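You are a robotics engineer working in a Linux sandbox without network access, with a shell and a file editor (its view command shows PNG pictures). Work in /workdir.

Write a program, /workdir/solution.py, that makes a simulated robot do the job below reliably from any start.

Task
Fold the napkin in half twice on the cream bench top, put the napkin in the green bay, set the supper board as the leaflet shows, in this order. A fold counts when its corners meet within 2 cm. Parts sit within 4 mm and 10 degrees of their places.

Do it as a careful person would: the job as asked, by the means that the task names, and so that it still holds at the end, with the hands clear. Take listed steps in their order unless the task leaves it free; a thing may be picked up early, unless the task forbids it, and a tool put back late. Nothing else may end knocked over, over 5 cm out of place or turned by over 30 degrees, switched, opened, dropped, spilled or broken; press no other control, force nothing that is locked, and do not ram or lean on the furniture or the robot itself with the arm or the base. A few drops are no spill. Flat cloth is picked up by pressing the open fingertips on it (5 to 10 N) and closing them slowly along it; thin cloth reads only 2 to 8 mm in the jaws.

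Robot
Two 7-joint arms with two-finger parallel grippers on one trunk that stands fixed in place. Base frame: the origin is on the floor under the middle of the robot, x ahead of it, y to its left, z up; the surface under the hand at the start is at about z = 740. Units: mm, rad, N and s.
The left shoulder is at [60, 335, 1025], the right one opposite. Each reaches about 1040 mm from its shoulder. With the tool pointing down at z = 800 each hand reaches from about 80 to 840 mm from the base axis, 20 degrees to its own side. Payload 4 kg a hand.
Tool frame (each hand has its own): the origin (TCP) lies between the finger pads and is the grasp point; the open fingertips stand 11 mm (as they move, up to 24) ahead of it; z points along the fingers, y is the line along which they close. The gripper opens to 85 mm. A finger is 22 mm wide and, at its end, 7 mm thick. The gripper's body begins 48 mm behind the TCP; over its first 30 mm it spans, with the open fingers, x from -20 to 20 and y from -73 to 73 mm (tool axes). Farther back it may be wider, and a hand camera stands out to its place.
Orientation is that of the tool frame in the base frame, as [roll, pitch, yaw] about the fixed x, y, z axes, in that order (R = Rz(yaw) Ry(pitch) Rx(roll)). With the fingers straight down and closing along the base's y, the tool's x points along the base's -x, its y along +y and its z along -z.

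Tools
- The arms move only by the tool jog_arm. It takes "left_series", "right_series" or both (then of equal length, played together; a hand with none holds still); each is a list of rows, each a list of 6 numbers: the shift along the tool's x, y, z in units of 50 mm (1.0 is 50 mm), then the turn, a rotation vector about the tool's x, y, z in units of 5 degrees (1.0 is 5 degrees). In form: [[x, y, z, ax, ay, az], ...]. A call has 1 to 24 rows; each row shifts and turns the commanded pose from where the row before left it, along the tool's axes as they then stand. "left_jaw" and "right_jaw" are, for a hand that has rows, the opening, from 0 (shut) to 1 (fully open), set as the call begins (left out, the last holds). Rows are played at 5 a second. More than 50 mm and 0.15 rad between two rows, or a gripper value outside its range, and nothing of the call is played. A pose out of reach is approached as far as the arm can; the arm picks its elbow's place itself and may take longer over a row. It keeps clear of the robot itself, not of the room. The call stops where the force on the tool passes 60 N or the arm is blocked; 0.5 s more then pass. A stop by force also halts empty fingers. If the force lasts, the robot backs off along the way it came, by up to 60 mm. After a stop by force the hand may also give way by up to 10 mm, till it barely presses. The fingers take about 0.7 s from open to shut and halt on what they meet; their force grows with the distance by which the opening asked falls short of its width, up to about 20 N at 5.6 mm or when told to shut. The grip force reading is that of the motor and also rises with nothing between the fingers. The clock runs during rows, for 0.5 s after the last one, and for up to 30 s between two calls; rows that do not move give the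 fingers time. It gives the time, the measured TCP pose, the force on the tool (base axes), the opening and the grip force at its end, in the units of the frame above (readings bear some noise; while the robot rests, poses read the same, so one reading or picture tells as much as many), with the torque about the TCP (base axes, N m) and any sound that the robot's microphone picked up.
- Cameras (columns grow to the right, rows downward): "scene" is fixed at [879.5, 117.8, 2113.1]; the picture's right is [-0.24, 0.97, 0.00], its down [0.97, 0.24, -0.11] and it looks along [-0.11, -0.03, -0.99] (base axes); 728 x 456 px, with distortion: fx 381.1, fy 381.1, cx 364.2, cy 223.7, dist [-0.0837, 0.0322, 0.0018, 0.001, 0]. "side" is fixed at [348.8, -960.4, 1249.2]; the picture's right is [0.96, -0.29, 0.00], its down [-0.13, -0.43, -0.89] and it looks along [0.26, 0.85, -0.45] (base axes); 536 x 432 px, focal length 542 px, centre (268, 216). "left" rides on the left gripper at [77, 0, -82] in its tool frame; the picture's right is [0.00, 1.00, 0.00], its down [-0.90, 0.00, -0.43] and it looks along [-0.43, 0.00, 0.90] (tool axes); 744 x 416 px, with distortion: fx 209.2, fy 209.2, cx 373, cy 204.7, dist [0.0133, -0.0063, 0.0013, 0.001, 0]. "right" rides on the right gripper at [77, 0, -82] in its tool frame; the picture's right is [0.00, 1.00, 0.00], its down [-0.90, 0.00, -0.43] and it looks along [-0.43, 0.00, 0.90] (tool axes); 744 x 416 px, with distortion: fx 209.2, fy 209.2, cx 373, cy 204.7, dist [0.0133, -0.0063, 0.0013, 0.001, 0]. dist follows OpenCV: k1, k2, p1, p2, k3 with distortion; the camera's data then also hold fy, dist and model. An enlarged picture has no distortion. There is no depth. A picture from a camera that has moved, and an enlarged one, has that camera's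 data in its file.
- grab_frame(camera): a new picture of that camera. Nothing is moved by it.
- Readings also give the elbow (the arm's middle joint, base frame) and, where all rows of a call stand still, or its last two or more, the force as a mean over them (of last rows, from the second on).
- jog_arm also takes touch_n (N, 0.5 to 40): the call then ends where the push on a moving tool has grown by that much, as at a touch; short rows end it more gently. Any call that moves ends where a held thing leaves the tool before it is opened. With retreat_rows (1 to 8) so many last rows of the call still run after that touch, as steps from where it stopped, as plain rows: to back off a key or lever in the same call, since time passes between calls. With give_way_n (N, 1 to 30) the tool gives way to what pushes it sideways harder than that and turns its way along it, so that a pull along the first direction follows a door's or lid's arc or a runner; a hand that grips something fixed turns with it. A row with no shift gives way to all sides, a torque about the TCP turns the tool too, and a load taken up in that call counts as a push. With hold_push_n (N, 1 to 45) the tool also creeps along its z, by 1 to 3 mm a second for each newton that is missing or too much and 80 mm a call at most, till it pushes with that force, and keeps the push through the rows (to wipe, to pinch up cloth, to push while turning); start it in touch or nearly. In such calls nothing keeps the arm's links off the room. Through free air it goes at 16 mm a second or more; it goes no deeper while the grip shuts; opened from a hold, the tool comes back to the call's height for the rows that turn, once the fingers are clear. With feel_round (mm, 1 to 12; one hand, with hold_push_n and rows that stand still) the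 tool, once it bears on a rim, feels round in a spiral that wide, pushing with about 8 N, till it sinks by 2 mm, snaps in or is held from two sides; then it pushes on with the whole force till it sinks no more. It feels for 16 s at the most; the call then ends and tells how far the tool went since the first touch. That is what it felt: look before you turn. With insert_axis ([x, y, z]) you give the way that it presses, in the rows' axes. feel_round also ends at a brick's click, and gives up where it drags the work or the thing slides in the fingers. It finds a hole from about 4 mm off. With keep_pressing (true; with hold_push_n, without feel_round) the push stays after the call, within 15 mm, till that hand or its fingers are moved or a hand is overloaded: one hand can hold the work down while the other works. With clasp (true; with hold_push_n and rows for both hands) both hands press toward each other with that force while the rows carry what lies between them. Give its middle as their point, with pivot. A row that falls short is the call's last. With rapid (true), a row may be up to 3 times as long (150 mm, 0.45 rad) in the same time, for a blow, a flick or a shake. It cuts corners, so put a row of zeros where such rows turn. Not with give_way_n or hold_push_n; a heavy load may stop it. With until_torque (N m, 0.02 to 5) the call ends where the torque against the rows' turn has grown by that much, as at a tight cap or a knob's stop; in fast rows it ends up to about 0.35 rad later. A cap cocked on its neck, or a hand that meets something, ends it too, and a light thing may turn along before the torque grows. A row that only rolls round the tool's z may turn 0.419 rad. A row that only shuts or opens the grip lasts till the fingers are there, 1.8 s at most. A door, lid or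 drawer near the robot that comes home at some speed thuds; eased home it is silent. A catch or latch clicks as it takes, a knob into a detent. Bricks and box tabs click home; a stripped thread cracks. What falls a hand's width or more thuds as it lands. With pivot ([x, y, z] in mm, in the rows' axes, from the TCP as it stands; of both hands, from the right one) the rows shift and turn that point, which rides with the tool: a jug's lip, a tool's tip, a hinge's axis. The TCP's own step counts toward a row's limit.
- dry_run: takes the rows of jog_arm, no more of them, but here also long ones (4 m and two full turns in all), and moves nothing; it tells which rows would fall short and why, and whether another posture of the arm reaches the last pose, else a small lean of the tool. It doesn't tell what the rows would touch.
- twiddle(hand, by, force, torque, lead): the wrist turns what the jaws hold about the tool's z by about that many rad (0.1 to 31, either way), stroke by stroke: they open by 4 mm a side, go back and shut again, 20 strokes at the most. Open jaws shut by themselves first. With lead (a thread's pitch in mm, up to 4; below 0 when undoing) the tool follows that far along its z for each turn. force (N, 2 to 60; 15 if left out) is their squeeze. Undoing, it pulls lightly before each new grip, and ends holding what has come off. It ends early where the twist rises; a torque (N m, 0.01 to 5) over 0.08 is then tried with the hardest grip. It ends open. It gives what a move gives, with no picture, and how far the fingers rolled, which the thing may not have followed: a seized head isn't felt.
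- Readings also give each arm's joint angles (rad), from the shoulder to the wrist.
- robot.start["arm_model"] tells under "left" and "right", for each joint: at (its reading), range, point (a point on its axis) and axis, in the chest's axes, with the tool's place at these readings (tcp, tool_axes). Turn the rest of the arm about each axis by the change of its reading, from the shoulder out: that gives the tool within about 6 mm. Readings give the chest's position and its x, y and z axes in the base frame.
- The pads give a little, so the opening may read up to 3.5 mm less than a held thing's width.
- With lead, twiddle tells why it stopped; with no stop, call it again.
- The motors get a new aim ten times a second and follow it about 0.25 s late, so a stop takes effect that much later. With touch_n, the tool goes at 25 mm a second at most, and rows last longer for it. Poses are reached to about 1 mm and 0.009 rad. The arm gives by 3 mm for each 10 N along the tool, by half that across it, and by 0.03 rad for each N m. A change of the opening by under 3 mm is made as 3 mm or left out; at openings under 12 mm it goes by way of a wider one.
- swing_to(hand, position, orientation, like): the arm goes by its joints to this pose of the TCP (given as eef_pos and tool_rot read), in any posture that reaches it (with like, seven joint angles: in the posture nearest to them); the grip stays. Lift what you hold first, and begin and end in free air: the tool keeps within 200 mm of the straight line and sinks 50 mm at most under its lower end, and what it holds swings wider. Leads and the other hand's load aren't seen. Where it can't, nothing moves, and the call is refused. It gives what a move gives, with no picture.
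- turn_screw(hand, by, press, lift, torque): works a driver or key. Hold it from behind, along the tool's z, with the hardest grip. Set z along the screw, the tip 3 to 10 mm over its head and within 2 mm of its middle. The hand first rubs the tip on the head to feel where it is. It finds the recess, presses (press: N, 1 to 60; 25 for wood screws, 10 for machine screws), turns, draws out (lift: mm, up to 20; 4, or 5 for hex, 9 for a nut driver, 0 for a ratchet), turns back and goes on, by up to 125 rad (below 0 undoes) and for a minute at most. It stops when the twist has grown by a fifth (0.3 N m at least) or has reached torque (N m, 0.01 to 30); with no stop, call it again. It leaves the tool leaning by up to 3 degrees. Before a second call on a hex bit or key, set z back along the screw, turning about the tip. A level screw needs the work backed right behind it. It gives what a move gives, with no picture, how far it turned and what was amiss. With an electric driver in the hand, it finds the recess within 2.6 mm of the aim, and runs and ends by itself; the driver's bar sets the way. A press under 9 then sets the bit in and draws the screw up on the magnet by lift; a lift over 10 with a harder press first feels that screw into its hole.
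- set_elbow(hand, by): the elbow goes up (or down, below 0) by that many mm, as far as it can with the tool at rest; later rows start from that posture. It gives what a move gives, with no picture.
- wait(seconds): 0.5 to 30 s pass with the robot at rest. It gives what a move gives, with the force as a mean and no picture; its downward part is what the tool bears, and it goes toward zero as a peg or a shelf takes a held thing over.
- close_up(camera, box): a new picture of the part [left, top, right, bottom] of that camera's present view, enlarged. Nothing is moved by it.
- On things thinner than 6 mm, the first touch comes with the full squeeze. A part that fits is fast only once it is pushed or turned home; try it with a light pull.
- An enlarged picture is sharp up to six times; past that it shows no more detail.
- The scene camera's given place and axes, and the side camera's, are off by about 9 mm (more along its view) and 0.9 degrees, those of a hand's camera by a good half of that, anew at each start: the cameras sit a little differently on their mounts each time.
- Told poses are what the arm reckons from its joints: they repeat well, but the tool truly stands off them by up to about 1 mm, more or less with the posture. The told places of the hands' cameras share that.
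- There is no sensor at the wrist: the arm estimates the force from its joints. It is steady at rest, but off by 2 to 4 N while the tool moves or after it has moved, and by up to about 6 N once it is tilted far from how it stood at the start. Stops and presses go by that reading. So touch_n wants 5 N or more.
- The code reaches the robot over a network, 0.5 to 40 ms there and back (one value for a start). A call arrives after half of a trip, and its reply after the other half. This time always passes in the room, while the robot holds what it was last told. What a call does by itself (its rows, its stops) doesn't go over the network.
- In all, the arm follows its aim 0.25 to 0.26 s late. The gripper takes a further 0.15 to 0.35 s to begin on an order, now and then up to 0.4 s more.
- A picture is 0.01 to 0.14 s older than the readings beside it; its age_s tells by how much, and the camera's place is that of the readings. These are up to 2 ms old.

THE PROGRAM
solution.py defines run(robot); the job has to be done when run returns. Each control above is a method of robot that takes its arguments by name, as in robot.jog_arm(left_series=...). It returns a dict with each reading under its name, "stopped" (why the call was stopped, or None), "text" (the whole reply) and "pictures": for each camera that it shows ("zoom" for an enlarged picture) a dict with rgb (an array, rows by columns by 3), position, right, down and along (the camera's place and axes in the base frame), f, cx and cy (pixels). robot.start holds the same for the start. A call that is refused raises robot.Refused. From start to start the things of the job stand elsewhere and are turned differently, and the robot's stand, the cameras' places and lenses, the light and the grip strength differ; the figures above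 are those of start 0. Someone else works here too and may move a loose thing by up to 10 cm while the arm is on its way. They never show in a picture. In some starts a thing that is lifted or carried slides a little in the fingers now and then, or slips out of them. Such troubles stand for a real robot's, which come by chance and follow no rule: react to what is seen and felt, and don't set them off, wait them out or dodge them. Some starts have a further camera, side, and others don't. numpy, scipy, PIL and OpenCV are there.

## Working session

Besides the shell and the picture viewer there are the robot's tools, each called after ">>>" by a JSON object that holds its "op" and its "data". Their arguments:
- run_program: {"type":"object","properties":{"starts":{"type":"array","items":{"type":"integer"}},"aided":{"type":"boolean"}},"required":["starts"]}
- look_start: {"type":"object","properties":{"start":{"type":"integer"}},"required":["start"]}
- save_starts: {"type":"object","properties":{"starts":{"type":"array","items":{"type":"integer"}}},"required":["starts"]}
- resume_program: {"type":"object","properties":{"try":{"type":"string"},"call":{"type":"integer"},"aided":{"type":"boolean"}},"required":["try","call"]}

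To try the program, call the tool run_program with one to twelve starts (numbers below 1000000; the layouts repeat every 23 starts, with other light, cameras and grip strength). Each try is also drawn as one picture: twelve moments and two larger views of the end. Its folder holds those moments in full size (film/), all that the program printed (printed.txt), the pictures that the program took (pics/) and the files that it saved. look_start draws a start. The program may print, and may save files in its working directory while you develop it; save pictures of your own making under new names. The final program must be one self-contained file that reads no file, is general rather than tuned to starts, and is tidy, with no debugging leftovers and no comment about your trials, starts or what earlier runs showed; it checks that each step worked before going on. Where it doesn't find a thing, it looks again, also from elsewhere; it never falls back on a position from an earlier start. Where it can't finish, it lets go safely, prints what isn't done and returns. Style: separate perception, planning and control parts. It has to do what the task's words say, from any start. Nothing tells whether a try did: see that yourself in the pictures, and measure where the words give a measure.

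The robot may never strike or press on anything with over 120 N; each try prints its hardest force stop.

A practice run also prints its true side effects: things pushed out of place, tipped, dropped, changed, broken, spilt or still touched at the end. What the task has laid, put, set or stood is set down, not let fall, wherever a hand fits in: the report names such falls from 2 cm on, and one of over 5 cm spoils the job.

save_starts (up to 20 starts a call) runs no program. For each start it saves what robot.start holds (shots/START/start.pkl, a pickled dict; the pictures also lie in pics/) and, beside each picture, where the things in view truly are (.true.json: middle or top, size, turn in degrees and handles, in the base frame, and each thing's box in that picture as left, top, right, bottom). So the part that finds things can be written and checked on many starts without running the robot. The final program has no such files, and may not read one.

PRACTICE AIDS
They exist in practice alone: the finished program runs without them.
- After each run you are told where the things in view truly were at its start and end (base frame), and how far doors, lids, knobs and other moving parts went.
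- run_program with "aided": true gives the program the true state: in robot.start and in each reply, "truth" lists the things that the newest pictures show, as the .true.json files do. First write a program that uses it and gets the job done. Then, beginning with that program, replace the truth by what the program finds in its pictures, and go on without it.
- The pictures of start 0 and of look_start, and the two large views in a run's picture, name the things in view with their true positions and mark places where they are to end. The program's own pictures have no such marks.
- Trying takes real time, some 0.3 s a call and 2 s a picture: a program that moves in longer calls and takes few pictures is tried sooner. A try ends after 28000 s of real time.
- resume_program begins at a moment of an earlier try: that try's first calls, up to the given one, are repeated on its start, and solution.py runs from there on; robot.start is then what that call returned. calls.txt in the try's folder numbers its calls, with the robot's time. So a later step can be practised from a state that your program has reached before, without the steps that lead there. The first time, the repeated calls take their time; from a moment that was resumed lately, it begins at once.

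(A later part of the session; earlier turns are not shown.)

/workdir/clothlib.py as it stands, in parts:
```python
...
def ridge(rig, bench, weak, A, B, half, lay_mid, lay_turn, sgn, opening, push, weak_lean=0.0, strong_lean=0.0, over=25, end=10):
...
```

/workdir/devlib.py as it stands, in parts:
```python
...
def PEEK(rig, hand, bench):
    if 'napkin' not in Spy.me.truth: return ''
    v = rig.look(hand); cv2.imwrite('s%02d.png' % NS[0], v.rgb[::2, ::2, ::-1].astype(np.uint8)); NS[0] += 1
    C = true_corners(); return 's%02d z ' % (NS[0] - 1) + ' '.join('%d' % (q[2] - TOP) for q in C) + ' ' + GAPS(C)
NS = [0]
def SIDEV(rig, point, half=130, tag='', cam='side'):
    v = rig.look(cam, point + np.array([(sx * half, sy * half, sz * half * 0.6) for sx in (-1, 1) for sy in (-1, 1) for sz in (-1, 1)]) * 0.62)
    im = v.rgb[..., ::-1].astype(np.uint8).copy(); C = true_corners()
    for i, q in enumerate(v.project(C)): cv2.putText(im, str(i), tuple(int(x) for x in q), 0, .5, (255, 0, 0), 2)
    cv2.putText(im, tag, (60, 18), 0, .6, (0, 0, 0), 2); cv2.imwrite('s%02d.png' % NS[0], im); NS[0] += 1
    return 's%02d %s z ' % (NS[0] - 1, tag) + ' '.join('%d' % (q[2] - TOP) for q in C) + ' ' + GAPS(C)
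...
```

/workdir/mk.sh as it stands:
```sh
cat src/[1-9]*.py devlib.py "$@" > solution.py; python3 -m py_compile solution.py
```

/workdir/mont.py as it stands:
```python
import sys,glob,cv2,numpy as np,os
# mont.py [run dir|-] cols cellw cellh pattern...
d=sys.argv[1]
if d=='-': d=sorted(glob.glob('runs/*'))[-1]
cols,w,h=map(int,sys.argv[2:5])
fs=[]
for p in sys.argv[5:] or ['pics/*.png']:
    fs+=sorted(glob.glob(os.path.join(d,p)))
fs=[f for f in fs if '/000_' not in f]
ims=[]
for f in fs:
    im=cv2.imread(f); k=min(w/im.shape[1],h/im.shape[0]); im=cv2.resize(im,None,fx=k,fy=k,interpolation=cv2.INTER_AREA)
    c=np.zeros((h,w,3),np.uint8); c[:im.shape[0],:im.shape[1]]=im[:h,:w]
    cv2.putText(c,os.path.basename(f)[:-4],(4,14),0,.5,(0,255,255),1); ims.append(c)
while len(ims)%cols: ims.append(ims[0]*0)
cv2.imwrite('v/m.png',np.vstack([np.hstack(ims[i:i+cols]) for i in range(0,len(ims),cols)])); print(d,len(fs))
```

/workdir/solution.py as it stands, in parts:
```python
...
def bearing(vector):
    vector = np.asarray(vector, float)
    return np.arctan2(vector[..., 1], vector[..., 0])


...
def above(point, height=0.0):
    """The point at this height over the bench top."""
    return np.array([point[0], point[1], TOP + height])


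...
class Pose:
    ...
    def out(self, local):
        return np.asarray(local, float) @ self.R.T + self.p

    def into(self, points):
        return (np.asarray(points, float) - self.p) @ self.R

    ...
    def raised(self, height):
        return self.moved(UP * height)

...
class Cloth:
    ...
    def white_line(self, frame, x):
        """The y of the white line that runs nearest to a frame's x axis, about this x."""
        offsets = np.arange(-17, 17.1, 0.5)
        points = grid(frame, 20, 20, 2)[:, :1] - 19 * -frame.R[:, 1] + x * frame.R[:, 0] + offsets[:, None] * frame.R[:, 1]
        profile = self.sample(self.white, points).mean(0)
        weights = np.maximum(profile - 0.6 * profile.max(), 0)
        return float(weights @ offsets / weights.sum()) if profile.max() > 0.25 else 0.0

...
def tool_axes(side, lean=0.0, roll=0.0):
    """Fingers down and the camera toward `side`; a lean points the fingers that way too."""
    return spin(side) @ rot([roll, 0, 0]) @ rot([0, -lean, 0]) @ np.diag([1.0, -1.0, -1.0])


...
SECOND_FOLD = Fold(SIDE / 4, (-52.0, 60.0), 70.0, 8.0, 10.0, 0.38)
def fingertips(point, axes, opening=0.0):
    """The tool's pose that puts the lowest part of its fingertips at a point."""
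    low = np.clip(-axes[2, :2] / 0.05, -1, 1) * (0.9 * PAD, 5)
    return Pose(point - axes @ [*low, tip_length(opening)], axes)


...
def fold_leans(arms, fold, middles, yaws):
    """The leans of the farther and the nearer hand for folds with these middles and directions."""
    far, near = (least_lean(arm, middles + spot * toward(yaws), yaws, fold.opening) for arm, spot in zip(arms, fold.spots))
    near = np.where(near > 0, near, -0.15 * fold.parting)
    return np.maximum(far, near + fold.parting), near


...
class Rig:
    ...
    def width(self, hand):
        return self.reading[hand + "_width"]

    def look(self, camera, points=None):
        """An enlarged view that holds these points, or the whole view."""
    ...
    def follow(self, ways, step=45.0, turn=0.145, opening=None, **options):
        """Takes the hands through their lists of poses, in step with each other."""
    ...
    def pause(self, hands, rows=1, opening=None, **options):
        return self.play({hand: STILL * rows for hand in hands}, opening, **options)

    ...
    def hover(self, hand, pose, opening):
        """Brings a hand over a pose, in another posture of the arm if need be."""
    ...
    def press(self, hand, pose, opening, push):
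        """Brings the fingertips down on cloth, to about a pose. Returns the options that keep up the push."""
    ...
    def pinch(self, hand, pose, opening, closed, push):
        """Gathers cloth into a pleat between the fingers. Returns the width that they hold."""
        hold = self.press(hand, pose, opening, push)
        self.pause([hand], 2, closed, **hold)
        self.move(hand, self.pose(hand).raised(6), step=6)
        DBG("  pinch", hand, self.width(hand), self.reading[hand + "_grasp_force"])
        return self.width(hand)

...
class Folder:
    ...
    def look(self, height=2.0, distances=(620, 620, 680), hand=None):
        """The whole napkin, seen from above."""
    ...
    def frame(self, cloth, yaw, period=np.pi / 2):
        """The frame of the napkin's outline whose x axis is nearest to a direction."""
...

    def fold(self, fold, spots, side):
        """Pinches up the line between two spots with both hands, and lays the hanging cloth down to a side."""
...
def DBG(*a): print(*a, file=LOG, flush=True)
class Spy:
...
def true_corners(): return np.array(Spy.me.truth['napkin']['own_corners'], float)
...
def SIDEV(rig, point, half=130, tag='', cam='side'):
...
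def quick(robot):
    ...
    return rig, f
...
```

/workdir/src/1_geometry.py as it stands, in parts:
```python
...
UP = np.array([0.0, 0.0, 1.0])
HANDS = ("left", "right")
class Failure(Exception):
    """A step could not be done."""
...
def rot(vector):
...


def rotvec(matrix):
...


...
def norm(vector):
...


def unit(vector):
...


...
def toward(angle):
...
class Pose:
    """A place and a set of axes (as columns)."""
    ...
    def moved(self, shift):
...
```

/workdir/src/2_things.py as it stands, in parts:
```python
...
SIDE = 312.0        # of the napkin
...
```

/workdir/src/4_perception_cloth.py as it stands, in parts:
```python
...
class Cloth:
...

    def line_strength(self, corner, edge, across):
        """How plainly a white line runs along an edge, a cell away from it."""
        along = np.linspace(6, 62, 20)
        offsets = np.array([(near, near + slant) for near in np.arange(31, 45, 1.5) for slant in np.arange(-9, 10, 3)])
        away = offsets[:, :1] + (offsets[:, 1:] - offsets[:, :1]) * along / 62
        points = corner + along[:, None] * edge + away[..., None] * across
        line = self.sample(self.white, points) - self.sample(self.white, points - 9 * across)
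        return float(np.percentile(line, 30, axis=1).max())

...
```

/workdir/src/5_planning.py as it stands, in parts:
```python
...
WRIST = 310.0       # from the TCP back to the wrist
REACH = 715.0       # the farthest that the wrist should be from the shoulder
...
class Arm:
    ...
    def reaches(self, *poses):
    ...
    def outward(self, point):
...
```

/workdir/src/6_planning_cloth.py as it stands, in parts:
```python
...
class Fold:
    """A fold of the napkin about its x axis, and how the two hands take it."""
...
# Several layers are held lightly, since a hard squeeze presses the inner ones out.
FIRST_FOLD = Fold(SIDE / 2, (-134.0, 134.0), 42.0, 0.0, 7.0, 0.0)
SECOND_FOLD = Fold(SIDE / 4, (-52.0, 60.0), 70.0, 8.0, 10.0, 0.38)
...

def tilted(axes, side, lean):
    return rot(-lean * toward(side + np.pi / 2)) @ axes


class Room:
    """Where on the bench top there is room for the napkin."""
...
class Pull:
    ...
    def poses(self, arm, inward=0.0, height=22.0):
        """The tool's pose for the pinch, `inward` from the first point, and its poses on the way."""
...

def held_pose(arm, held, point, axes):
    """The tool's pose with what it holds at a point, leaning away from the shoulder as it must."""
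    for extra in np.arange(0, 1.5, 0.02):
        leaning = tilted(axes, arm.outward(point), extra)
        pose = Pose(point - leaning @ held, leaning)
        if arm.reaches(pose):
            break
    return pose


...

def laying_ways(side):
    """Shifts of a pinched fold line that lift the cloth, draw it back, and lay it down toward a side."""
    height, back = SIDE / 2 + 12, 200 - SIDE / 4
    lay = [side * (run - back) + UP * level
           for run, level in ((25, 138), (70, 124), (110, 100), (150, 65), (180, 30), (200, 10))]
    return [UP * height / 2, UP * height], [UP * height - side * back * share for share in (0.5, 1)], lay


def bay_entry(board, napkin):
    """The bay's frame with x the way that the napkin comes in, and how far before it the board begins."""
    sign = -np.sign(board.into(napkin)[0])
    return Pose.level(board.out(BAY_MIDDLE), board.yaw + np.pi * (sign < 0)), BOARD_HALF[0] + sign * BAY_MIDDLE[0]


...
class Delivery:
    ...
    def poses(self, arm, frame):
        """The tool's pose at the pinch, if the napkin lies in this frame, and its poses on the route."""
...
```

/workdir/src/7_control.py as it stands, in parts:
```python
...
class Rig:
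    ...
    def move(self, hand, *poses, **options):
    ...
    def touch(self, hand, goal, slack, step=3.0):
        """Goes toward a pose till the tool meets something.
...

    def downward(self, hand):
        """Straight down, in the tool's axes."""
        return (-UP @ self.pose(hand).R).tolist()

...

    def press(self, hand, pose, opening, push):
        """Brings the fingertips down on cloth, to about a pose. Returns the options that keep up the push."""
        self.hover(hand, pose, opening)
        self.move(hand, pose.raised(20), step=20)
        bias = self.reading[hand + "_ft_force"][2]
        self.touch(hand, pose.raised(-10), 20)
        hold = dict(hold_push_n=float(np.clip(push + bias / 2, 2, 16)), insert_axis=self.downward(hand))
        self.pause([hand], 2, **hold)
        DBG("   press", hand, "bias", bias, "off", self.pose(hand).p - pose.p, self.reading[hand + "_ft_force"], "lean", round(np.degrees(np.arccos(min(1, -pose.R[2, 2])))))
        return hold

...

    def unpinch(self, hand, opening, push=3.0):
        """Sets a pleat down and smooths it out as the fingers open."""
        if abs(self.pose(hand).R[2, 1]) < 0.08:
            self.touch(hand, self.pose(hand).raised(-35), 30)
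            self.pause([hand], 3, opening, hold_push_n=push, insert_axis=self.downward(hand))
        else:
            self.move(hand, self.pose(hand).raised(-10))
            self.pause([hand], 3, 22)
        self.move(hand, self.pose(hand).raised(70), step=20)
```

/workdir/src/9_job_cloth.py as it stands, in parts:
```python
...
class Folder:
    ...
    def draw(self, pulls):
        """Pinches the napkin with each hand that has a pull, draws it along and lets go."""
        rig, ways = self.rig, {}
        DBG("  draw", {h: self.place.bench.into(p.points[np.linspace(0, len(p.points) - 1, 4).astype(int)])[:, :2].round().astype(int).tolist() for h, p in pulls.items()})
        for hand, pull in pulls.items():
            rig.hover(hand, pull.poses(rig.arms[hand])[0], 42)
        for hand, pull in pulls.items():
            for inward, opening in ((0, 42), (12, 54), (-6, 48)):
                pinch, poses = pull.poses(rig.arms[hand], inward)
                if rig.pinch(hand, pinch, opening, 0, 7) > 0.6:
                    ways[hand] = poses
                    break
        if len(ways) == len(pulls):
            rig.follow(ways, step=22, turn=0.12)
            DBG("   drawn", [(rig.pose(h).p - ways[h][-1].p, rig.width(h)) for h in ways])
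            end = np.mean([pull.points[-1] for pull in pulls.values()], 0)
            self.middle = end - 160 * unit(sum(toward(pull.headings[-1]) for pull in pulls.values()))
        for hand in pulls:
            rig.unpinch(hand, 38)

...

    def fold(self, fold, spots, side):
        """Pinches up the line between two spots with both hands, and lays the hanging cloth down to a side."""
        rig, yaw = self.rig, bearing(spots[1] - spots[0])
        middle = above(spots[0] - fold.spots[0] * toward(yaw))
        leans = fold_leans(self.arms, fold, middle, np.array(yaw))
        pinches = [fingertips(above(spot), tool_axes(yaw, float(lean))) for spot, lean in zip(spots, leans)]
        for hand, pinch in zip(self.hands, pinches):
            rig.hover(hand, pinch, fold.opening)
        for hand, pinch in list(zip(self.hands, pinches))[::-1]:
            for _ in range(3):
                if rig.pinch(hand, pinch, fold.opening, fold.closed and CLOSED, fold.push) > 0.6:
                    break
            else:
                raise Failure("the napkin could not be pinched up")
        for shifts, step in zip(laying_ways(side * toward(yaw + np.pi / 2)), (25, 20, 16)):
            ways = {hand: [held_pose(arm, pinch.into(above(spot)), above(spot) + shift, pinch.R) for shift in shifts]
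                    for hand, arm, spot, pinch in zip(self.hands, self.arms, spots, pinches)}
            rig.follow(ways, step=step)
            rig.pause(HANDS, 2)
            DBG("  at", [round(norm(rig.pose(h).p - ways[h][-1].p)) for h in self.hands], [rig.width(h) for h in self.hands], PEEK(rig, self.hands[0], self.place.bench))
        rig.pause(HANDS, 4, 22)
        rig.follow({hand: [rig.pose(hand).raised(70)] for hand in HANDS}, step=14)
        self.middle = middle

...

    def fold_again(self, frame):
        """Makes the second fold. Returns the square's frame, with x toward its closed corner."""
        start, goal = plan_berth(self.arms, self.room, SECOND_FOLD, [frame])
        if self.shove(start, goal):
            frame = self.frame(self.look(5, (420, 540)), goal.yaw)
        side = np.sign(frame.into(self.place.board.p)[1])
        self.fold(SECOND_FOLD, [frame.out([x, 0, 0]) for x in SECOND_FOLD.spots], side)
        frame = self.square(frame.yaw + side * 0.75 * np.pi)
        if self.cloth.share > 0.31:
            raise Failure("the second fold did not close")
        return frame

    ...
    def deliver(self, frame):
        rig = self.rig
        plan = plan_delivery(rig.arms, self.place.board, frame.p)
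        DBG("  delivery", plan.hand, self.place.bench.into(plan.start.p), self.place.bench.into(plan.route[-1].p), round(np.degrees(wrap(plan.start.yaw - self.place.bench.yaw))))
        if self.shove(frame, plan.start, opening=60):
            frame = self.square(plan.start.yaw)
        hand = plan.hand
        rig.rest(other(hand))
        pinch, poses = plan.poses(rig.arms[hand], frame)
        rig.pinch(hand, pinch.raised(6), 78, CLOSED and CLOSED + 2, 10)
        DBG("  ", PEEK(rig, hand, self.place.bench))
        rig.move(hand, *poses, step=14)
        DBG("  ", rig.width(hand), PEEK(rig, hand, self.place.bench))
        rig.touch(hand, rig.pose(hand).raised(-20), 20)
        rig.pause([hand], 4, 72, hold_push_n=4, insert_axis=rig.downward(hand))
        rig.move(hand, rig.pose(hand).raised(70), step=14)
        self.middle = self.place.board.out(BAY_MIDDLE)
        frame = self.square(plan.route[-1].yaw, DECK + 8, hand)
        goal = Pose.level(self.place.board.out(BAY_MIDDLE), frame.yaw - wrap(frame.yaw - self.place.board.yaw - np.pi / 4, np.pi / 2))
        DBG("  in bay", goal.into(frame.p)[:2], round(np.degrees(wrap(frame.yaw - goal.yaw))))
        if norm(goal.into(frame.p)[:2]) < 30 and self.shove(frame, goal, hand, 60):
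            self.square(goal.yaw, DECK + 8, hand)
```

>>> {"op": "resume_program", "data": {"try": "051_start0", "call": 120, "aided": true}}

```text
start 0: the program ran to its end; ended at 278 s after 48 calls; force stops 0; side effects: none; picture: runs/054_start0/film.png
truly, at the start (base frame, mm): napkin middle [689.0, 391.0, 754.0], its own corners [[719.0, 417.0, 740.0], [767.0, 352.0, 741.0], [667.0, 270.0, 744.0], [620.0, 516.0, 741.0]], 35% lying open; cream bench top top [840.0, 130.0, 740.0], turned -90.0 degrees; green bay top [730.0, 60.0, 752.0], turned -90.0 degrees; milk bottle middle [681.0, -400.0, 786.0], turned -165.0 degrees; candle holder middle [556.0, 103.0, 757.0], turned 154.0 degrees; clementine middle [570.0, 15.0, 760.0], turned -110.0 degrees; mince pie middle [563.0, -109.0, 751.0], turned -1.0 degrees; mince pie middle [565.0, -211.0, 751.0], turned -168.0 degrees; candle middle [641.0, -319.0, 766.0], turned 61.0 degrees; candle ring middle [579.0, 197.0, 744.0], turned -71.0 degrees; carrot middle [768.0, -303.0, 749.0], turned 20.0 degrees; candle rest middle [555.0, -290.0, 748.0], turned -90.0 degrees; supper board middle [730.0, -40.0, 753.0], turned -90.0 degrees
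truly, at the end (base frame, mm): napkin middle [655.0, 418.0, 743.0], its own corners [[654.0, 239.0, 741.0], [639.0, 253.0, 741.0], [776.0, 538.0, 744.0], [804.0, 514.0, 744.0]], 52% lying open; cream bench top top [840.0, 130.0, 740.0], turned -90.0 degrees; green bay top [730.0, 60.0, 752.0], turned -90.0 degrees; milk bottle middle [681.0, -400.0, 786.0], turned -165.0 degrees; candle holder middle [556.0, 103.0, 757.0], turned 154.0 degrees; clementine middle [570.0, 15.0, 760.0], turned -110.0 degrees; mince pie middle [563.0, -109.0, 751.0], turned -1.0 degrees; mince pie middle [565.0, -211.0, 751.0], turned -168.0 degrees; candle middle [641.0, -319.0, 766.0], turned 61.0 degrees; candle ring middle [579.0, 197.0, 744.0], turned -71.0 degrees; carrot middle [768.0, -303.0, 749.0], turned 20.0 degrees; supper board middle [730.0, -40.0, 753.0], turned -90.0 degrees
```

```bash
cd /workdir; cut -c1-150 runs/054_start0/log.txt; python3 mont.py runs/054_start0 4 480 386 's*.png'
```

```text
o00 t227 n8 0.94  box 300 302 | -91,70,2 -366,209,-2 -235,486,7 44,350,5 
[24.4 -0. ] 65.01894055602783 1.0
   press left bias 0.0 off [ 0.3 -0.4 -1. ] [-3.2, 0.0, 5.2] lean 0
  pinch left 2.3 3.8
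s00 pinch left z 2 -3 2 5 
   press right bias 0.9 off [ 0.3  0.4 -1.3] [-2.6, 1.1, 4.7] lean 24
  pinch right 2.3 7.6
s01 pinch right z 2 1 1 4 
[2, 0] s02 84 z 2 1 6 2 
[5, 2] s03 168 z 33 47 43 24 10:16 32:62
[9, 10] s04 168 z 31 45 42 21 10:16 32:57
[14, 18] s05 168 z 30 43 47 23 10:15 32:65
[10, 14] s06 138 z 2 15 21 1 10:14
[7, 7] s07 124 z 1 4 1 1 10:22
[3, 1] s08 100 z 1 1 1 1 10:21 32:80
[0, 0] s09 65 z 1 1 1 2 10:21 32:59
[0, 0] s10 30 z 1 1 3 2 10:22 32:39
[0, 0] s11 10 z 1 1 4 2 10:21 32:36
s12 end z 1 1 4 4 10:21 32:37
runs/054_start0 13
```

View /workdir/v/m.png

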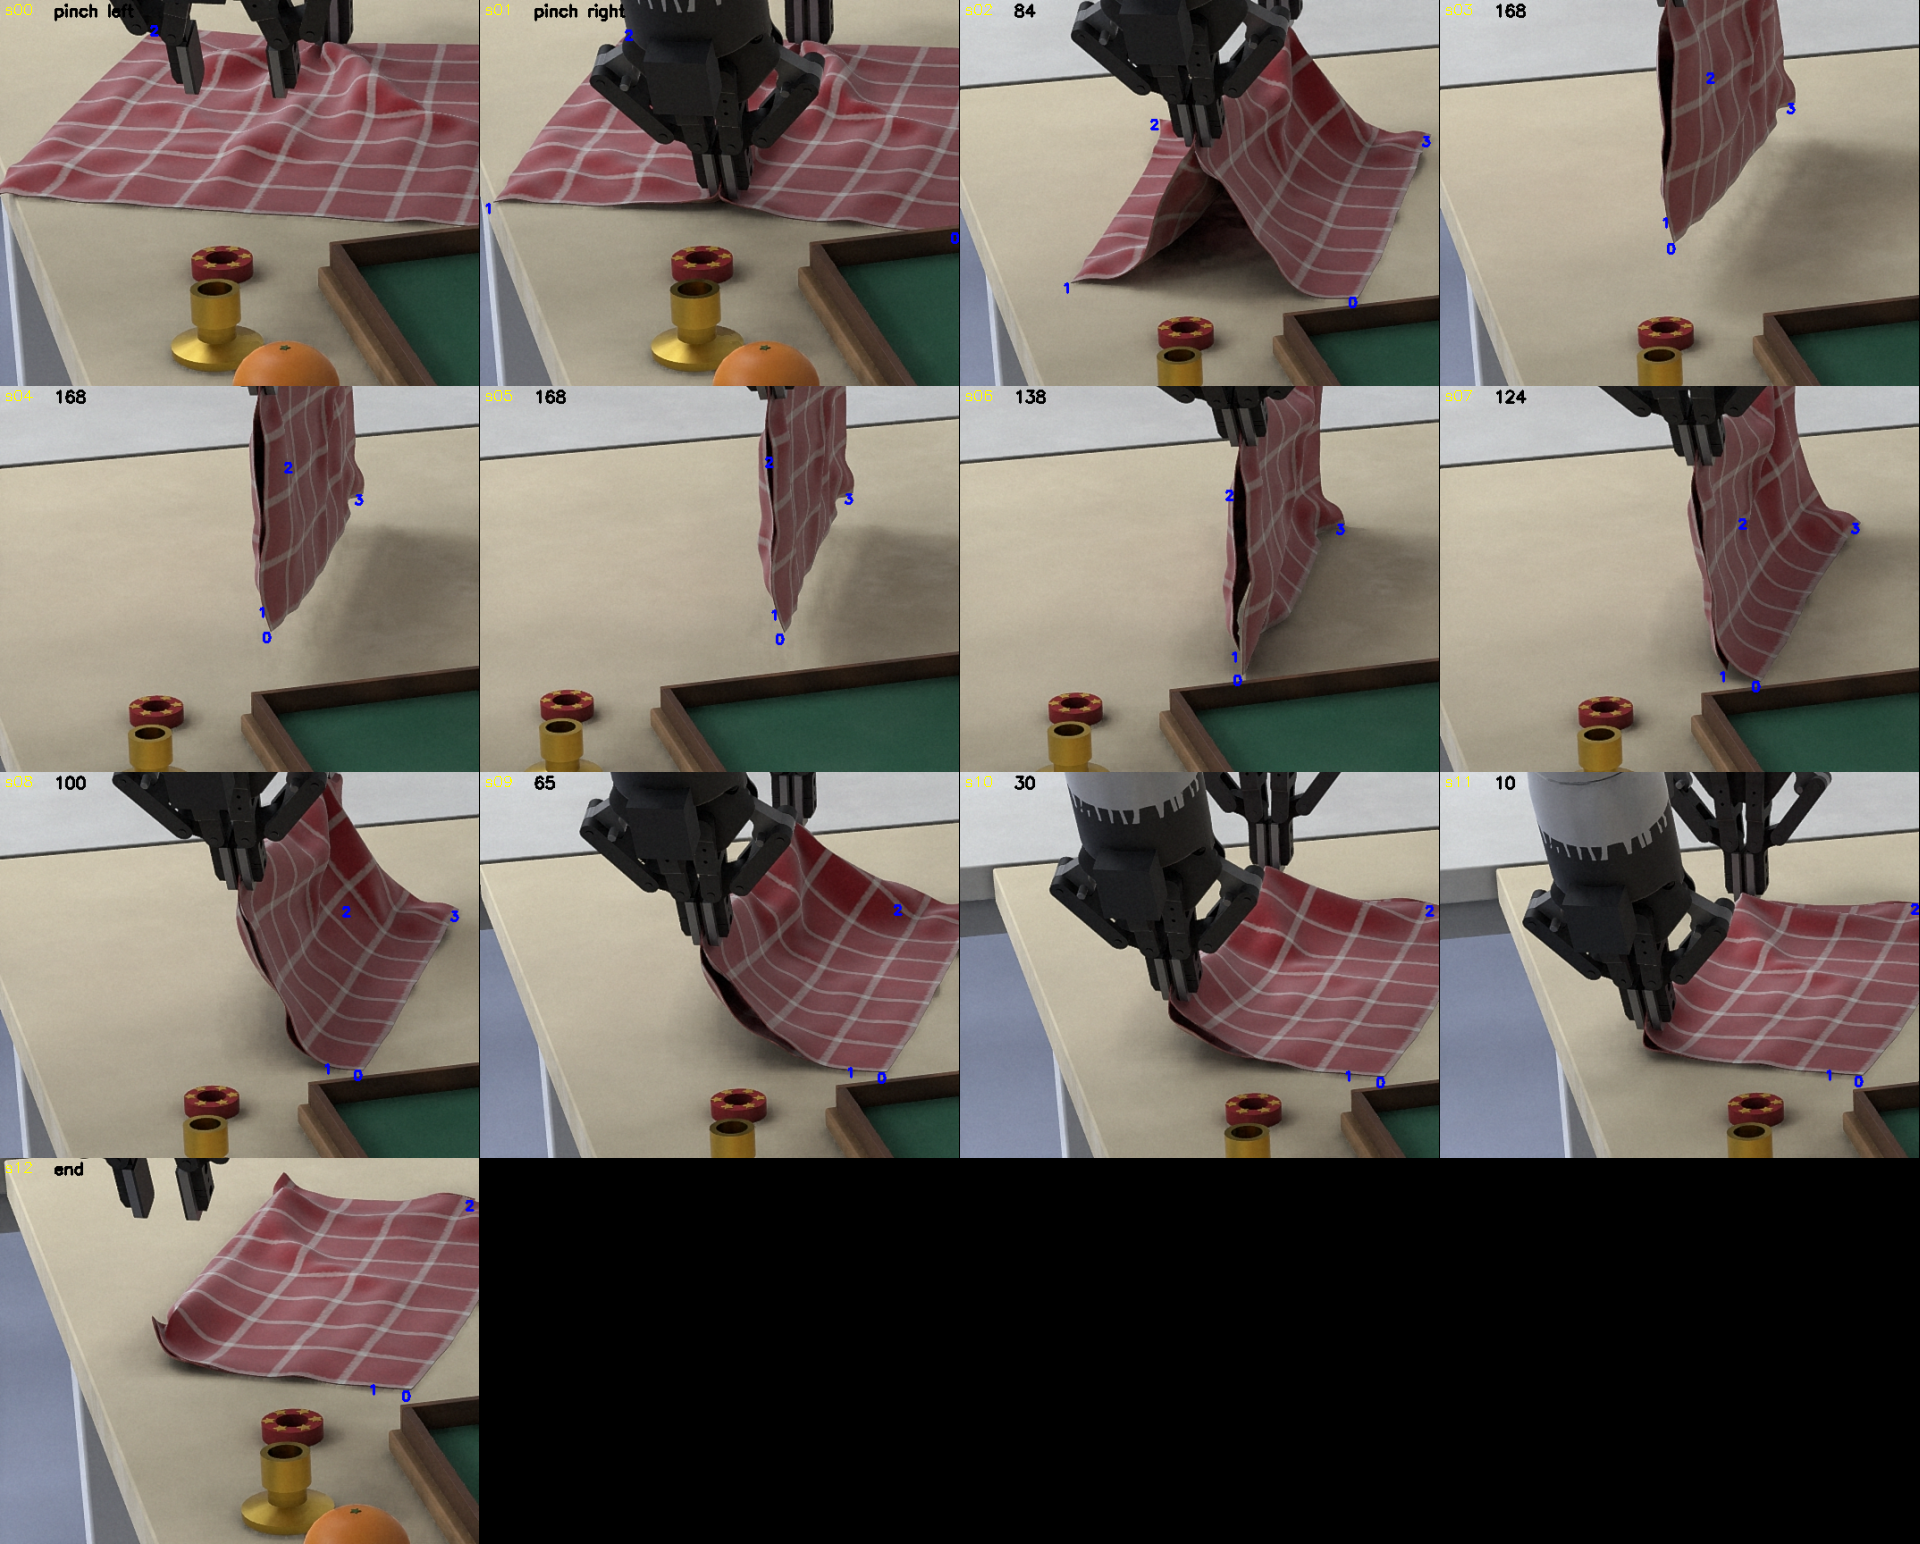

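```bash
cd /workdir
cat > e55.py <<'EOF'
def strip_frame(f):
    C = true_corners(); cloth = f.look(5, (420, 540))
    return f.frame(cloth, bearing(C.mean(0) - cloth.middle), np.pi / 2)
def run(robot):
    rig, f = quick(robot); frame = strip_frame(f); fold = SECOND_FOLD
    spots = [frame.out([x, f.cloth.white_line(frame, x), 0]) for x in fold.spots]; yaw = frame.yaw
    leans = fold_leans(f.arms, fold, frame.p, np.array(yaw)); DBG(np.degrees(leans), np.degrees(yaw), frame.into(spots))
    pinches = [fingertips(above(spot), tool_axes(yaw, float(lean))) for spot, lean in zip(spots, leans)]
    P = dict(zip(f.hands, pinches)); far, near = f.hands; S = above(spots[1], 20)
    def lift(hands, h, step=10): rig.follow({k: [P[k].raised(h)] for k in hands}, step=step); rig.pause(hands, 2)
    def W(): return [(rig.width(h), rig.reading[h + '_grasp_force']) for h in f.hands]
    for hand in f.hands: rig.hover(hand, P[hand], 70)
    DBG(SIDEV(rig, S, 150, 'before'))
    rig.pinch(far, P[far], 70, 5, 10); DBG(W(), SIDEV(rig, S, 150, 'far'))
    hold = rig.press(near, P[near], 70, 10)
    for o in (45, 22, 5):
        rig.pause([near], 2, o, **hold); DBG(W(), Spy.me.time, SIDEV(rig, S, 110, 'near %d' % o))
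    for h in (15, 40, 90, 165):
        lift(f.hands, h); DBG(W(), SIDEV(rig, above(S, max(20, h - 60)), 110 + h / 2, 'lift %d' % h))
    rig.pause(f.hands, 5, 0); DBG(W(), SIDEV(rig, above(S, 105), 190, 'hard'))
EOF
sh mk.sh e55.py; python3 -m pyflakes solution.py 2>/dev/null | head -5
```

```text
(no output)
```

>>> {"op": "resume_program", "data": {"try": "051_start5", "call": 158, "aided": true}}

```text
start 5: the program ran to its end; ended at 335 s after 43 calls; force stops 0; side effects: napkin is still touched; picture: runs/055_start5/film.png
truly, at the start (base frame, mm): napkin middle [753.0, -354.0, 755.0], its own corners [[804.0, -353.0, 741.0], [780.0, -435.0, 741.0], [687.0, -448.0, 741.0], [738.0, -213.0, 742.0]], 36% lying open; cream bench top top [651.0, -608.0, 740.0], turned -135.0 degrees; green bay top [523.0, -580.0, 752.0], turned -135.0 degrees; milk bottle middle [167.0, -833.0, 786.0], turned 16.0 degrees; candle holder middle [401.0, -449.0, 757.0], turned -133.0 degrees; clementine middle [351.0, -497.0, 760.0], turned -149.0 degrees; mince pie middle [269.0, -593.0, 751.0], turned -19.0 degrees; mince pie middle [109.0, -776.0, 751.0], turned 119.0 degrees; candle middle [243.0, -671.0, 766.0], turned 54.0 degrees; candle ring middle [484.0, -370.0, 744.0], turned 135.0 degrees; carrot middle [304.0, -891.0, 749.0], turned -49.0 degrees; candle rest middle [152.0, -704.0, 748.0], turned -135.0 degrees
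truly, at the end (base frame, mm): napkin middle [679.0, -323.0, 858.0], its own corners [[750.0, -354.0, 792.0], [734.0, -375.0, 789.0], [720.0, -362.0, 775.0], [740.0, -359.0, 786.0]], 8% lying open; cream bench top top [651.0, -608.0, 740.0], turned -135.0 degrees; green bay top [517.0, -585.0, 752.0], turned -135.0 degrees; milk bottle middle [167.0, -833.0, 786.0], turned 16.0 degrees; candle holder middle [401.0, -449.0, 757.0], turned -133.0 degrees; clementine middle [351.0, -497.0, 760.0], turned -149.0 degrees; mince pie middle [269.0, -593.0, 751.0], turned -19.0 degrees; mince pie middle [109.0, -776.0, 751.0], turned 119.0 degrees; candle middle [243.0, -671.0, 766.0], turned 54.0 degrees; candle ring middle [484.0, -370.0, 744.0], turned 135.0 degrees; carrot middle [304.0, -891.0, 749.0], turned -49.0 degrees; supper board middle [446.0, -656.0, 753.0], turned -135.0 degrees
```

```bash
cd /workdir; cut -c1-150 runs/055_start5/log.txt; python3 mont.py runs/055_start5 4 440 355 's*.png'
```

```text
o00 t285 n8 0.47  box 149 303 | -149,394,8 -57,100,3 -65,94,2 -159,395,1 21:9 30:12
[27.2 -3.3] -29.047286390035893 [[-52.   -1.2   0. ]
 [ 60.   -1.5   0. ]]
s00 before z 8 3 2 1 21:9 30:12
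   press left bias 0.9 off [-0.  -0.8 -3.9] [0.6, -0.9, 6.7] lean 27
  pinch left 4.0 12.3
[(4.0, 12.3), (70.5, 0.1)] s01 far z 8 2 2 1 21:9 30:11
   press right bias 0.1 off [ 0.6  0.3 -6.3] [-0.9, -0.1, 7.4] lean 3
[(4.0, 11.9), (43.9, 2.7)] 313.4 s02 near 45 z 7 2 1 1 21:10 30:12
[(4.0, 12.3), (20.4, 2.1)] 315.4 s03 near 22 z 8 2 1 1 21:9 30:12
[(4.0, 12.7), (3.2, 15.4)] 317.3 s04 near 5 z 8 2 1 1 21:9 30:12
[(4.0, 11.5), (2.9, 14.9)] s05 lift 15 z 9 2 2 1 21:9 30:13
[(4.0, 11.7), (2.9, 14.8)] s06 lift 40 z 9 2 2 1 21:12 30:13
[(4.0, 11.9), (2.9, 15.0)] s07 lift 90 z 7 1 1 1 21:12 30:12
[(4.0, 12.1), (2.9, 14.9)] s08 lift 165 z 52 49 34 45 10:27 20:37 21:24 30:13 31:18 32:24
[(4.0, 11.7), (2.9, 14.4)] s09 hard z 52 49 35 46 10:27 20:35 21:24 30:13 31:17 32:23
runs/055_start5 10
```

View /workdir/v/m.png

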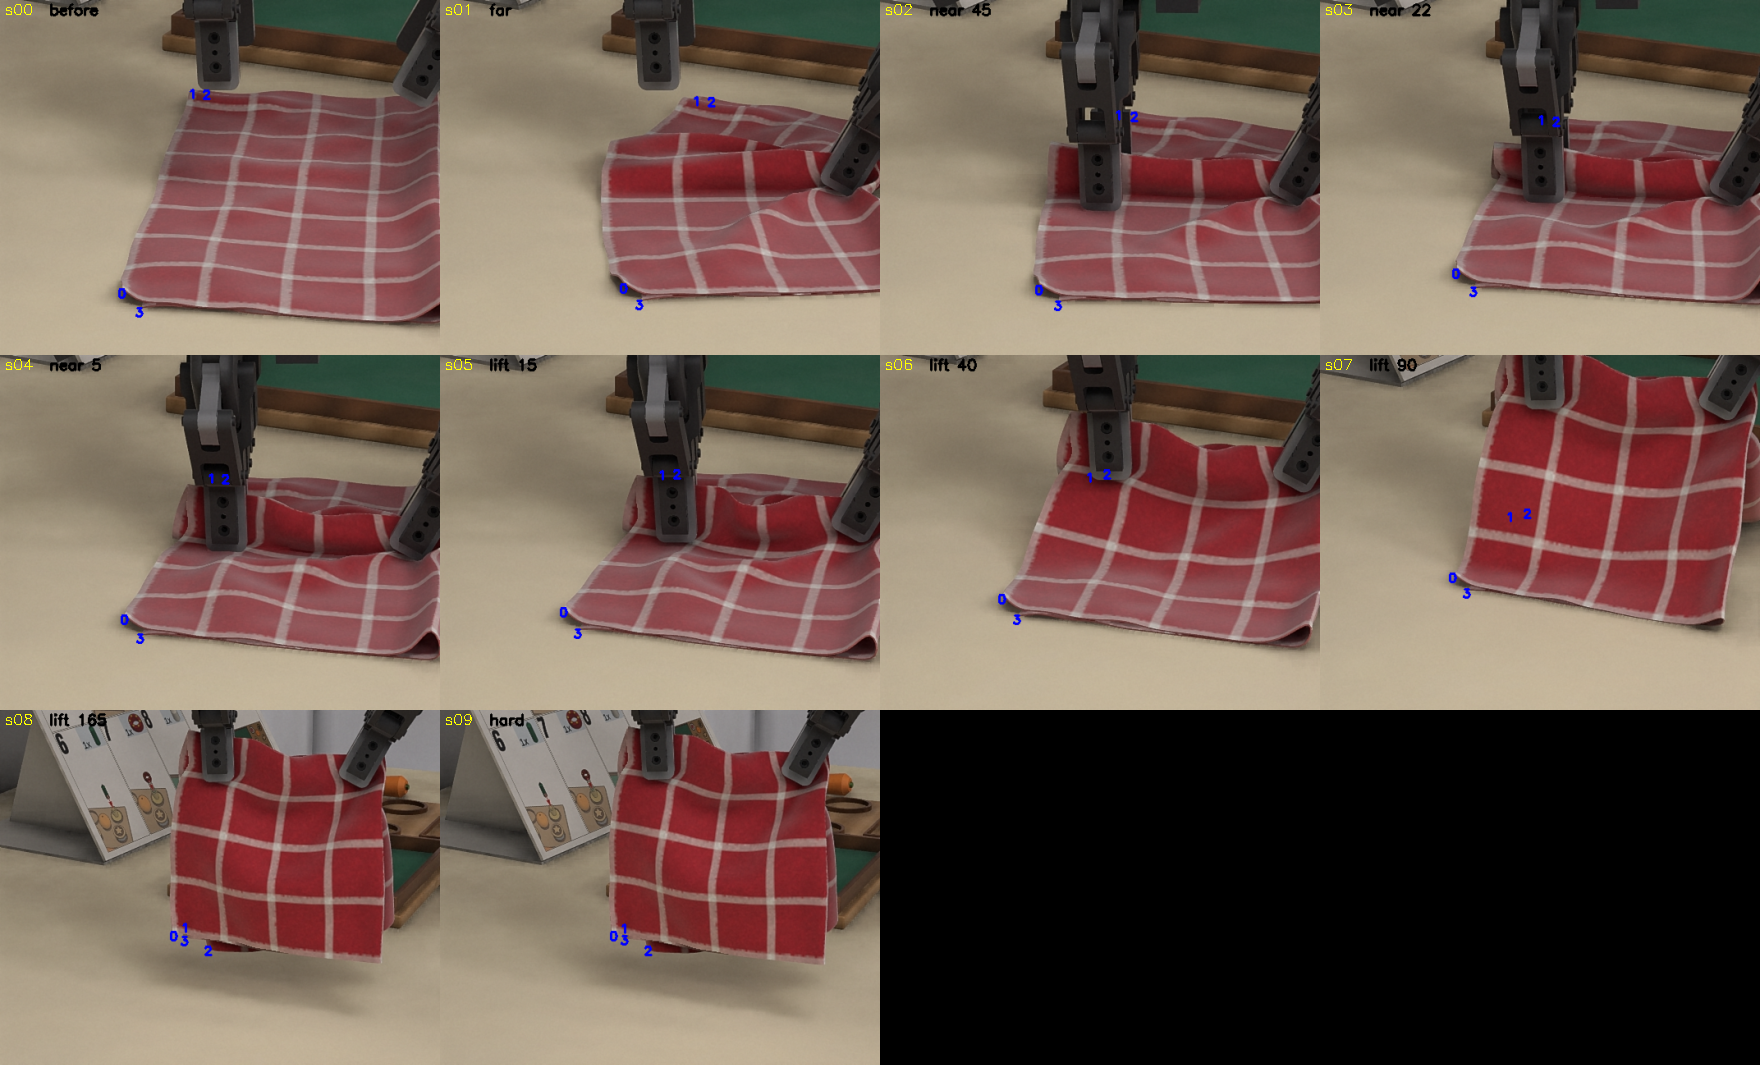

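```bash
cd /workdir && python3 - <<'EOF'
import glob,re,numpy as np
for d in sorted(glob.glob('runs/05[01]_start*')):
    E=[]
    for l in open(d+'/log.txt'):
        if re.match(r'o\d\d ',l) and '|' in l:
            try: C=np.array([[float(x) for x in w.split(',')] for w in l.split('|')[1].split()[:4]])
            except: continue
            E+=list(np.linalg.norm(C-np.roll(C,1,0),axis=1))
    print(d[5:], np.sort(E)[-5:].round())
EOF
grep -n "def grid" -A8 src/3_perception.py; grep -n "SIDE\|INSET\|DIAGONAL" src/2_things.py
```

```text
050_start0 [294. 297. 301. 310. 313.]
050_start1 [268. 286. 308. 313. 314.]
050_start18 [297. 306. 311. 312. 314.]
050_start2 [296. 301. 302. 306. 313.]
050_start20 [301. 306. 309. 309. 317.]
050_start3 [249. 291. 296. 297. 307.]
050_start5 [277. 295. 303. 307. 312.]
050_start7 [308. 308. 309. 310. 312.]
051_start0 [312. 313. 313. 314. 314.]
051_start1 [309. 309. 310. 311. 314.]
051_start18 [302. 307. 312. 312. 313.]
051_start2 [312. 312. 313. 314. 314.]
051_start20 [312. 313. 313. 313. 313.]
051_start3 [311. 313. 313. 313. 314.]
051_start5 [309. 310. 315. 316. 316.]
051_start7 [310. 311. 312. 313. 314.]
72:def grid(frame, half_x, half_y, step):
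73-    """Points on a frame's xy plane; the first index runs along x, the second along y."""
74-    xs, ys = (np.arange(-half + step / 2, half, step) for half in (half_x, half_y))
75-    x, y = np.meshgrid(xs, ys, indexing="ij")
76-    return frame.out(np.dstack([x, y, np.zeros_like(x)]))
77-
78-
79-def disc(diameter):
80-    size = 2 * int(diameter / 2) + 1
8:SIDE = 312.0        # of the napkin
9:DIAGONAL = SIDE * np.sqrt(2)
10:INSET = 33.0        # how far within a corner it is pinched
```

```bash
cd /workdir && python3 - <<'EOF'
import re
def sub(path, old, new):
    s = open(path).read(); assert s.count(old) == 1, (path, old[:40], s.count(old)); open(path, 'w').write(s.replace(old, new))
sub('src/2_things.py', 'SIDE = 312.0', 'SIDE = 314.0')
s = open('src/7_control.py').read()
a = s.index('    def press(self'); b = s.index('    def unpinch(self')
s = s[:a] + '''    def press(self, poses, opening, push):
        """Brings each hand's fingertips down on cloth, to about its pose. Returns the options that keep up the push."""
        for hand, pose in poses.items():
            self.hover(hand, pose, opening)
        self.follow({hand: [pose.raised(20)] for hand, pose in poses.items()}, step=20)
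        bias = np.mean([self.reading[hand + "_ft_force"][2] for hand in poses])
        for hand, pose in poses.items():
            self.touch(hand, pose.raised(-10), 20)
        hold = dict(hold_push_n=float(np.clip(push + bias / 2, 2, 16)), insert_axis=self.downward(*poses))
        self.pause(poses, 2, **hold)
        DBG("   press", bias, [(self.pose(h).p - p.p, self.reading[h + "_ft_force"], round(np.degrees(np.arccos(min(1, -p.R[2, 2]))))) for h, p in poses.items()])
        return hold

    def stroke(self, hand, poses, opening, push):
        """Presses on cloth at the first pose, slides it along through the others and lifts off."""
        hold = self.press({hand: poses[0]}, opening, push)
        height = self.pose(hand).p[2] - poses[0].p[2]
        self.move(hand, *(pose.raised(height) for pose in poses[1:]), step=12, turn=0.1, **hold)
        self.move(hand, self.pose(hand).raised(70))

    def pinch(self, poses, opening, closed, push):
        """Gathers cloth into a pleat between each hand's fingers, all at once. Returns whether they all hold it."""
        hold = self.press(poses, opening, push)
        self.pause(poses, 2, closed, **hold)
        for _ in range(4):
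            before = [self.width(hand) for hand in poses]
            self.pause(poses, 2, **hold)
            DBG("   closing", before, [self.width(hand) for hand in poses], Spy.me.time)
            if np.allclose([self.width(hand) for hand in poses], before, atol=0.35):
                break
        self.follow({hand: [self.pose(hand).raised(6)] for hand in poses}, step=6)
        DBG("  pinch", [(h, self.width(h), self.reading[h + "_grasp_force"]) for h in poses])
        return all(self.width(hand) > 0.6 for hand in poses)

''' + s[b:]
s = s.replace('''    def downward(self, hand):
        """Straight down, in the tool's axes."""
        return (-UP @ self.pose(hand).R).tolist()''', '''    def downward(self, *hands):
        """Straight down, in the axes of these hands' tools as nearly as may be."""
        return unit(sum(-UP @ self.pose(hand).R for hand in hands)).tolist()''')
open('src/7_control.py', 'w').write(s)

sub('src/6_planning_cloth.py', '''def held_pose(arm, held, point, axes):
    """The tool's pose with what it holds at a point, leaning away from the shoulder as it must."""
    for extra in np.arange(0, 1.5, 0.02):
        leaning = tilted(axes, arm.outward(point), extra)
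        pose = Pose(point - leaning @ held, leaning)
        if arm.reaches(pose):
            break
    return pose
''', '''def held_pose(arm, held, point, axes, stiffness=1.0):
    """The tool's pose with what it holds at a point, tilted as little as the arm's reach allows.

    A tilt about the fingers' closing line twists the cloth, and counts `stiffness` times.
    """
    sides = arm.outward(point) + np.pi / 2 + np.radians(np.arange(-80, 81, 5))
    tilts = -(np.arange(0, 1.5, 0.02)[:, None, None] * toward(sides)).reshape(-1, 3)
    options = Rotation.from_rotvec(tilts).as_matrix() @ axes
    stretch = np.linalg.norm(point - options @ (held + (0, 0, WRIST)) - arm.shoulder, axis=1)
    costs = (tilts ** 2).sum(1) + (stiffness ** 2 - 1) * (tilts @ axes[:, 1]) ** 2 + np.maximum(stretch - REACH, 0)
    best = options[costs.argmin()]
    return Pose(point - best @ held, best)
''')
sub('src/6_planning_cloth.py', '''def tilted(axes, side, lean):
    return rot(-lean * toward(side + np.pi / 2)) @ axes


''', '')
s = open('src/6_planning_cloth.py').read()
a = s.index('def laying_ways'); b = s.index('def bay_entry')
s = s[:a] + '''def laying_ways(fold, side):
    """Shifts of a pinched fold line that lift the cloth, draw it back, and lay it down toward a side."""
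    hang = (SIDE - fold.opening) / 2
    height, back = hang + 25, 200 - SIDE / 4
    lay = [side * (run - back) + UP * level for run, level in
           ((25, hang + 2), (70, hang - 12), (110, 0.73 * hang), (150, 0.47 * hang), (180, 30), (200, 12))]
    return [UP * 40, UP * height], [UP * height - side * back * share for share in (0.5, 1)], lay


''' + s[b:]
s = s.replace('FIRST_FOLD = Fold(SIDE / 2, (-134.0, 134.0), 42.0, 0.0, 7.0, 0.0)', 'FIRST_FOLD = Fold(SIDE / 2, (-132.0, 132.0), 42.0, 0.0, 7.0, 0.0)')
open('src/6_planning_cloth.py', 'w').write(s)

s = open('src/9_job_cloth.py').read()
s = s.replace('if rig.pinch(hand, pinch, opening, 0, 7) > 0.6:', 'if rig.pinch({hand: pinch}, opening, 0, 7):')
s = s.replace('rig.pinch(hand, pinch.raised(6), 78, CLOSED and CLOSED + 2, 10)', 'rig.pinch({hand: pinch.raised(6)}, 78, CLOSED, 10)')
a = s.index('    def fold(self, fold'); b = s.index('    def fold_again')
s = s[:a] + '''    def fold(self, fold, frame, side, slack=0.0):
        """Pinches up a frame's x axis with both hands, and lays the hanging cloth down to a side.

        The lower half takes the longer way round as it is laid, so it is given a little more.
        """
        rig = self.rig
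        spots = [above(frame.out([x, self.cloth.white_line(frame, x) - 3 * side, 0])) for x in fold.spots]
        yaw = bearing(spots[1] - spots[0])
        leans = fold_leans(self.arms, fold, above(frame.p), np.array(yaw))
        pinches = [fingertips(spot, tool_axes(yaw, float(lean))) for spot, lean in zip(spots, leans)]
        DBG("  spots", frame.into(spots)[:, 1], "slack", slack)
        if not rig.pinch(dict(zip(self.hands, pinches)), fold.opening, fold.closed and CLOSED, fold.push):
            raise Failure("the napkin could not be pinched up")
        taut = [sign * slack / 2 * toward(yaw) for sign in (-1, 1)]
        for shifts, step in zip(laying_ways(fold, side * toward(yaw + np.pi / 2)), (25, 20, 16)):
            ways = {hand: [held_pose(arm, pinch.into(spot), spot + spread + shift, pinch.R, 4) for shift in shifts]
                    for hand, arm, spot, spread, pinch in zip(self.hands, self.arms, spots, taut, pinches)}
            rig.follow(ways, step=step)
            rig.pause(HANDS, 2)
            DBG("  at", [round(norm(rig.pose(h).p - ways[h][-1].p)) for h in self.hands], [rig.width(h) for h in self.hands], [np.degrees(rotvec(p.R.T @ ways[h][-1].R))[:2].round().tolist() for h, p in zip(self.hands, pinches)], SIDEV(rig, above(frame.p + shifts[-1], 70), 240))
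        rig.pause(HANDS, 4, 22)
        rig.follow({hand: [rig.pose(hand).raised(70)] for hand in HANDS}, step=14)
        self.middle = frame.p

    def fold_once(self):
        """Makes the first fold. Returns the strip's frame, with x from its closed edge to its open one."""
        cloth, frame = self.spread()
        DBG("SPREAD", Spy.me.n)
        ends = cloth.chord(frame)
        frame = frame.moved(frame.R[:, 0] * np.mean(ends))
        side = np.sign(frame.into(self.arm.shoulder)[1])
        self.fold(FIRST_FOLD, frame, side, np.clip(SIDE + 2 - np.ptp(ends), 0, 22))
        return self.frame(self.look(5, (420, 540)), frame.yaw - side * np.pi / 2)

''' + s[b:]
s = s.replace('self.fold(SECOND_FOLD, [frame.out([x, 0, 0]) for x in SECOND_FOLD.spots], side)', 'self.fold(SECOND_FOLD, frame, side)')
open('src/9_job_cloth.py', 'w').write(s)
sub('src/4_perception_cloth.py', '''    def line_strength(self''', '''    def chord(self, frame):
        """Where the outline crosses a frame's x axis, the least and the greatest x."""
        local = frame.into(self.outline)
        near = local[np.abs(local[:, 1]) < 15, 0]
        return np.array([np.median(near[near < 0]), np.median(near[near > 0])])

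    def line_strength(self''')
s = open('devlib.py').read()
s = s.replace("    im = v.rgb[..., ::-1].astype(np.uint8).copy(); C = true_corners()", "    if 'napkin' not in Spy.me.truth: return ''\n    im = v.rgb[..., ::-1].astype(np.uint8).copy(); C = true_corners()")
s = s.replace("def SIDEV(rig, point, half=130, tag='', cam='side'):\n", "def SIDEV(rig, point, half=130, tag='', cam='side'):\n    if cam not in rig.lenses: cam = 'scene'\n")
open('devlib.py', 'w').write(s)
EOF
cat > e56.py <<'EOF'
def run(robot):
    global CLOSED
    CLOSED = 0
    rig, f = quick(robot)
    strip = f.fold_once(); DBG('FOLD1', Spy.me.n)
    square = f.fold_again(strip); DBG('FOLD2', Spy.me.n)
EOF
sed -n 60,100p t25.py; grep -n "tilted" src/*.py
```

```text
    def fold(s,fold,spots,side):
        super().fold(fold,spots,side); state['fr']=Pose.level(s.middle,bearing(spots[1]-spots[0])); state['h']=[fold.half,77]
f=Mock(place); f.room=Room(Surroundings(bench,board,parts)); t0=time.time()
fr=f.fold_again(f.fold_once()); f.deliver(fr); print('mock done',round(time.time()-t0))
src/6_planning_cloth.py:219:    """The tool's pose with what it holds at a point, tilted as little as the arm's reach allows.
```

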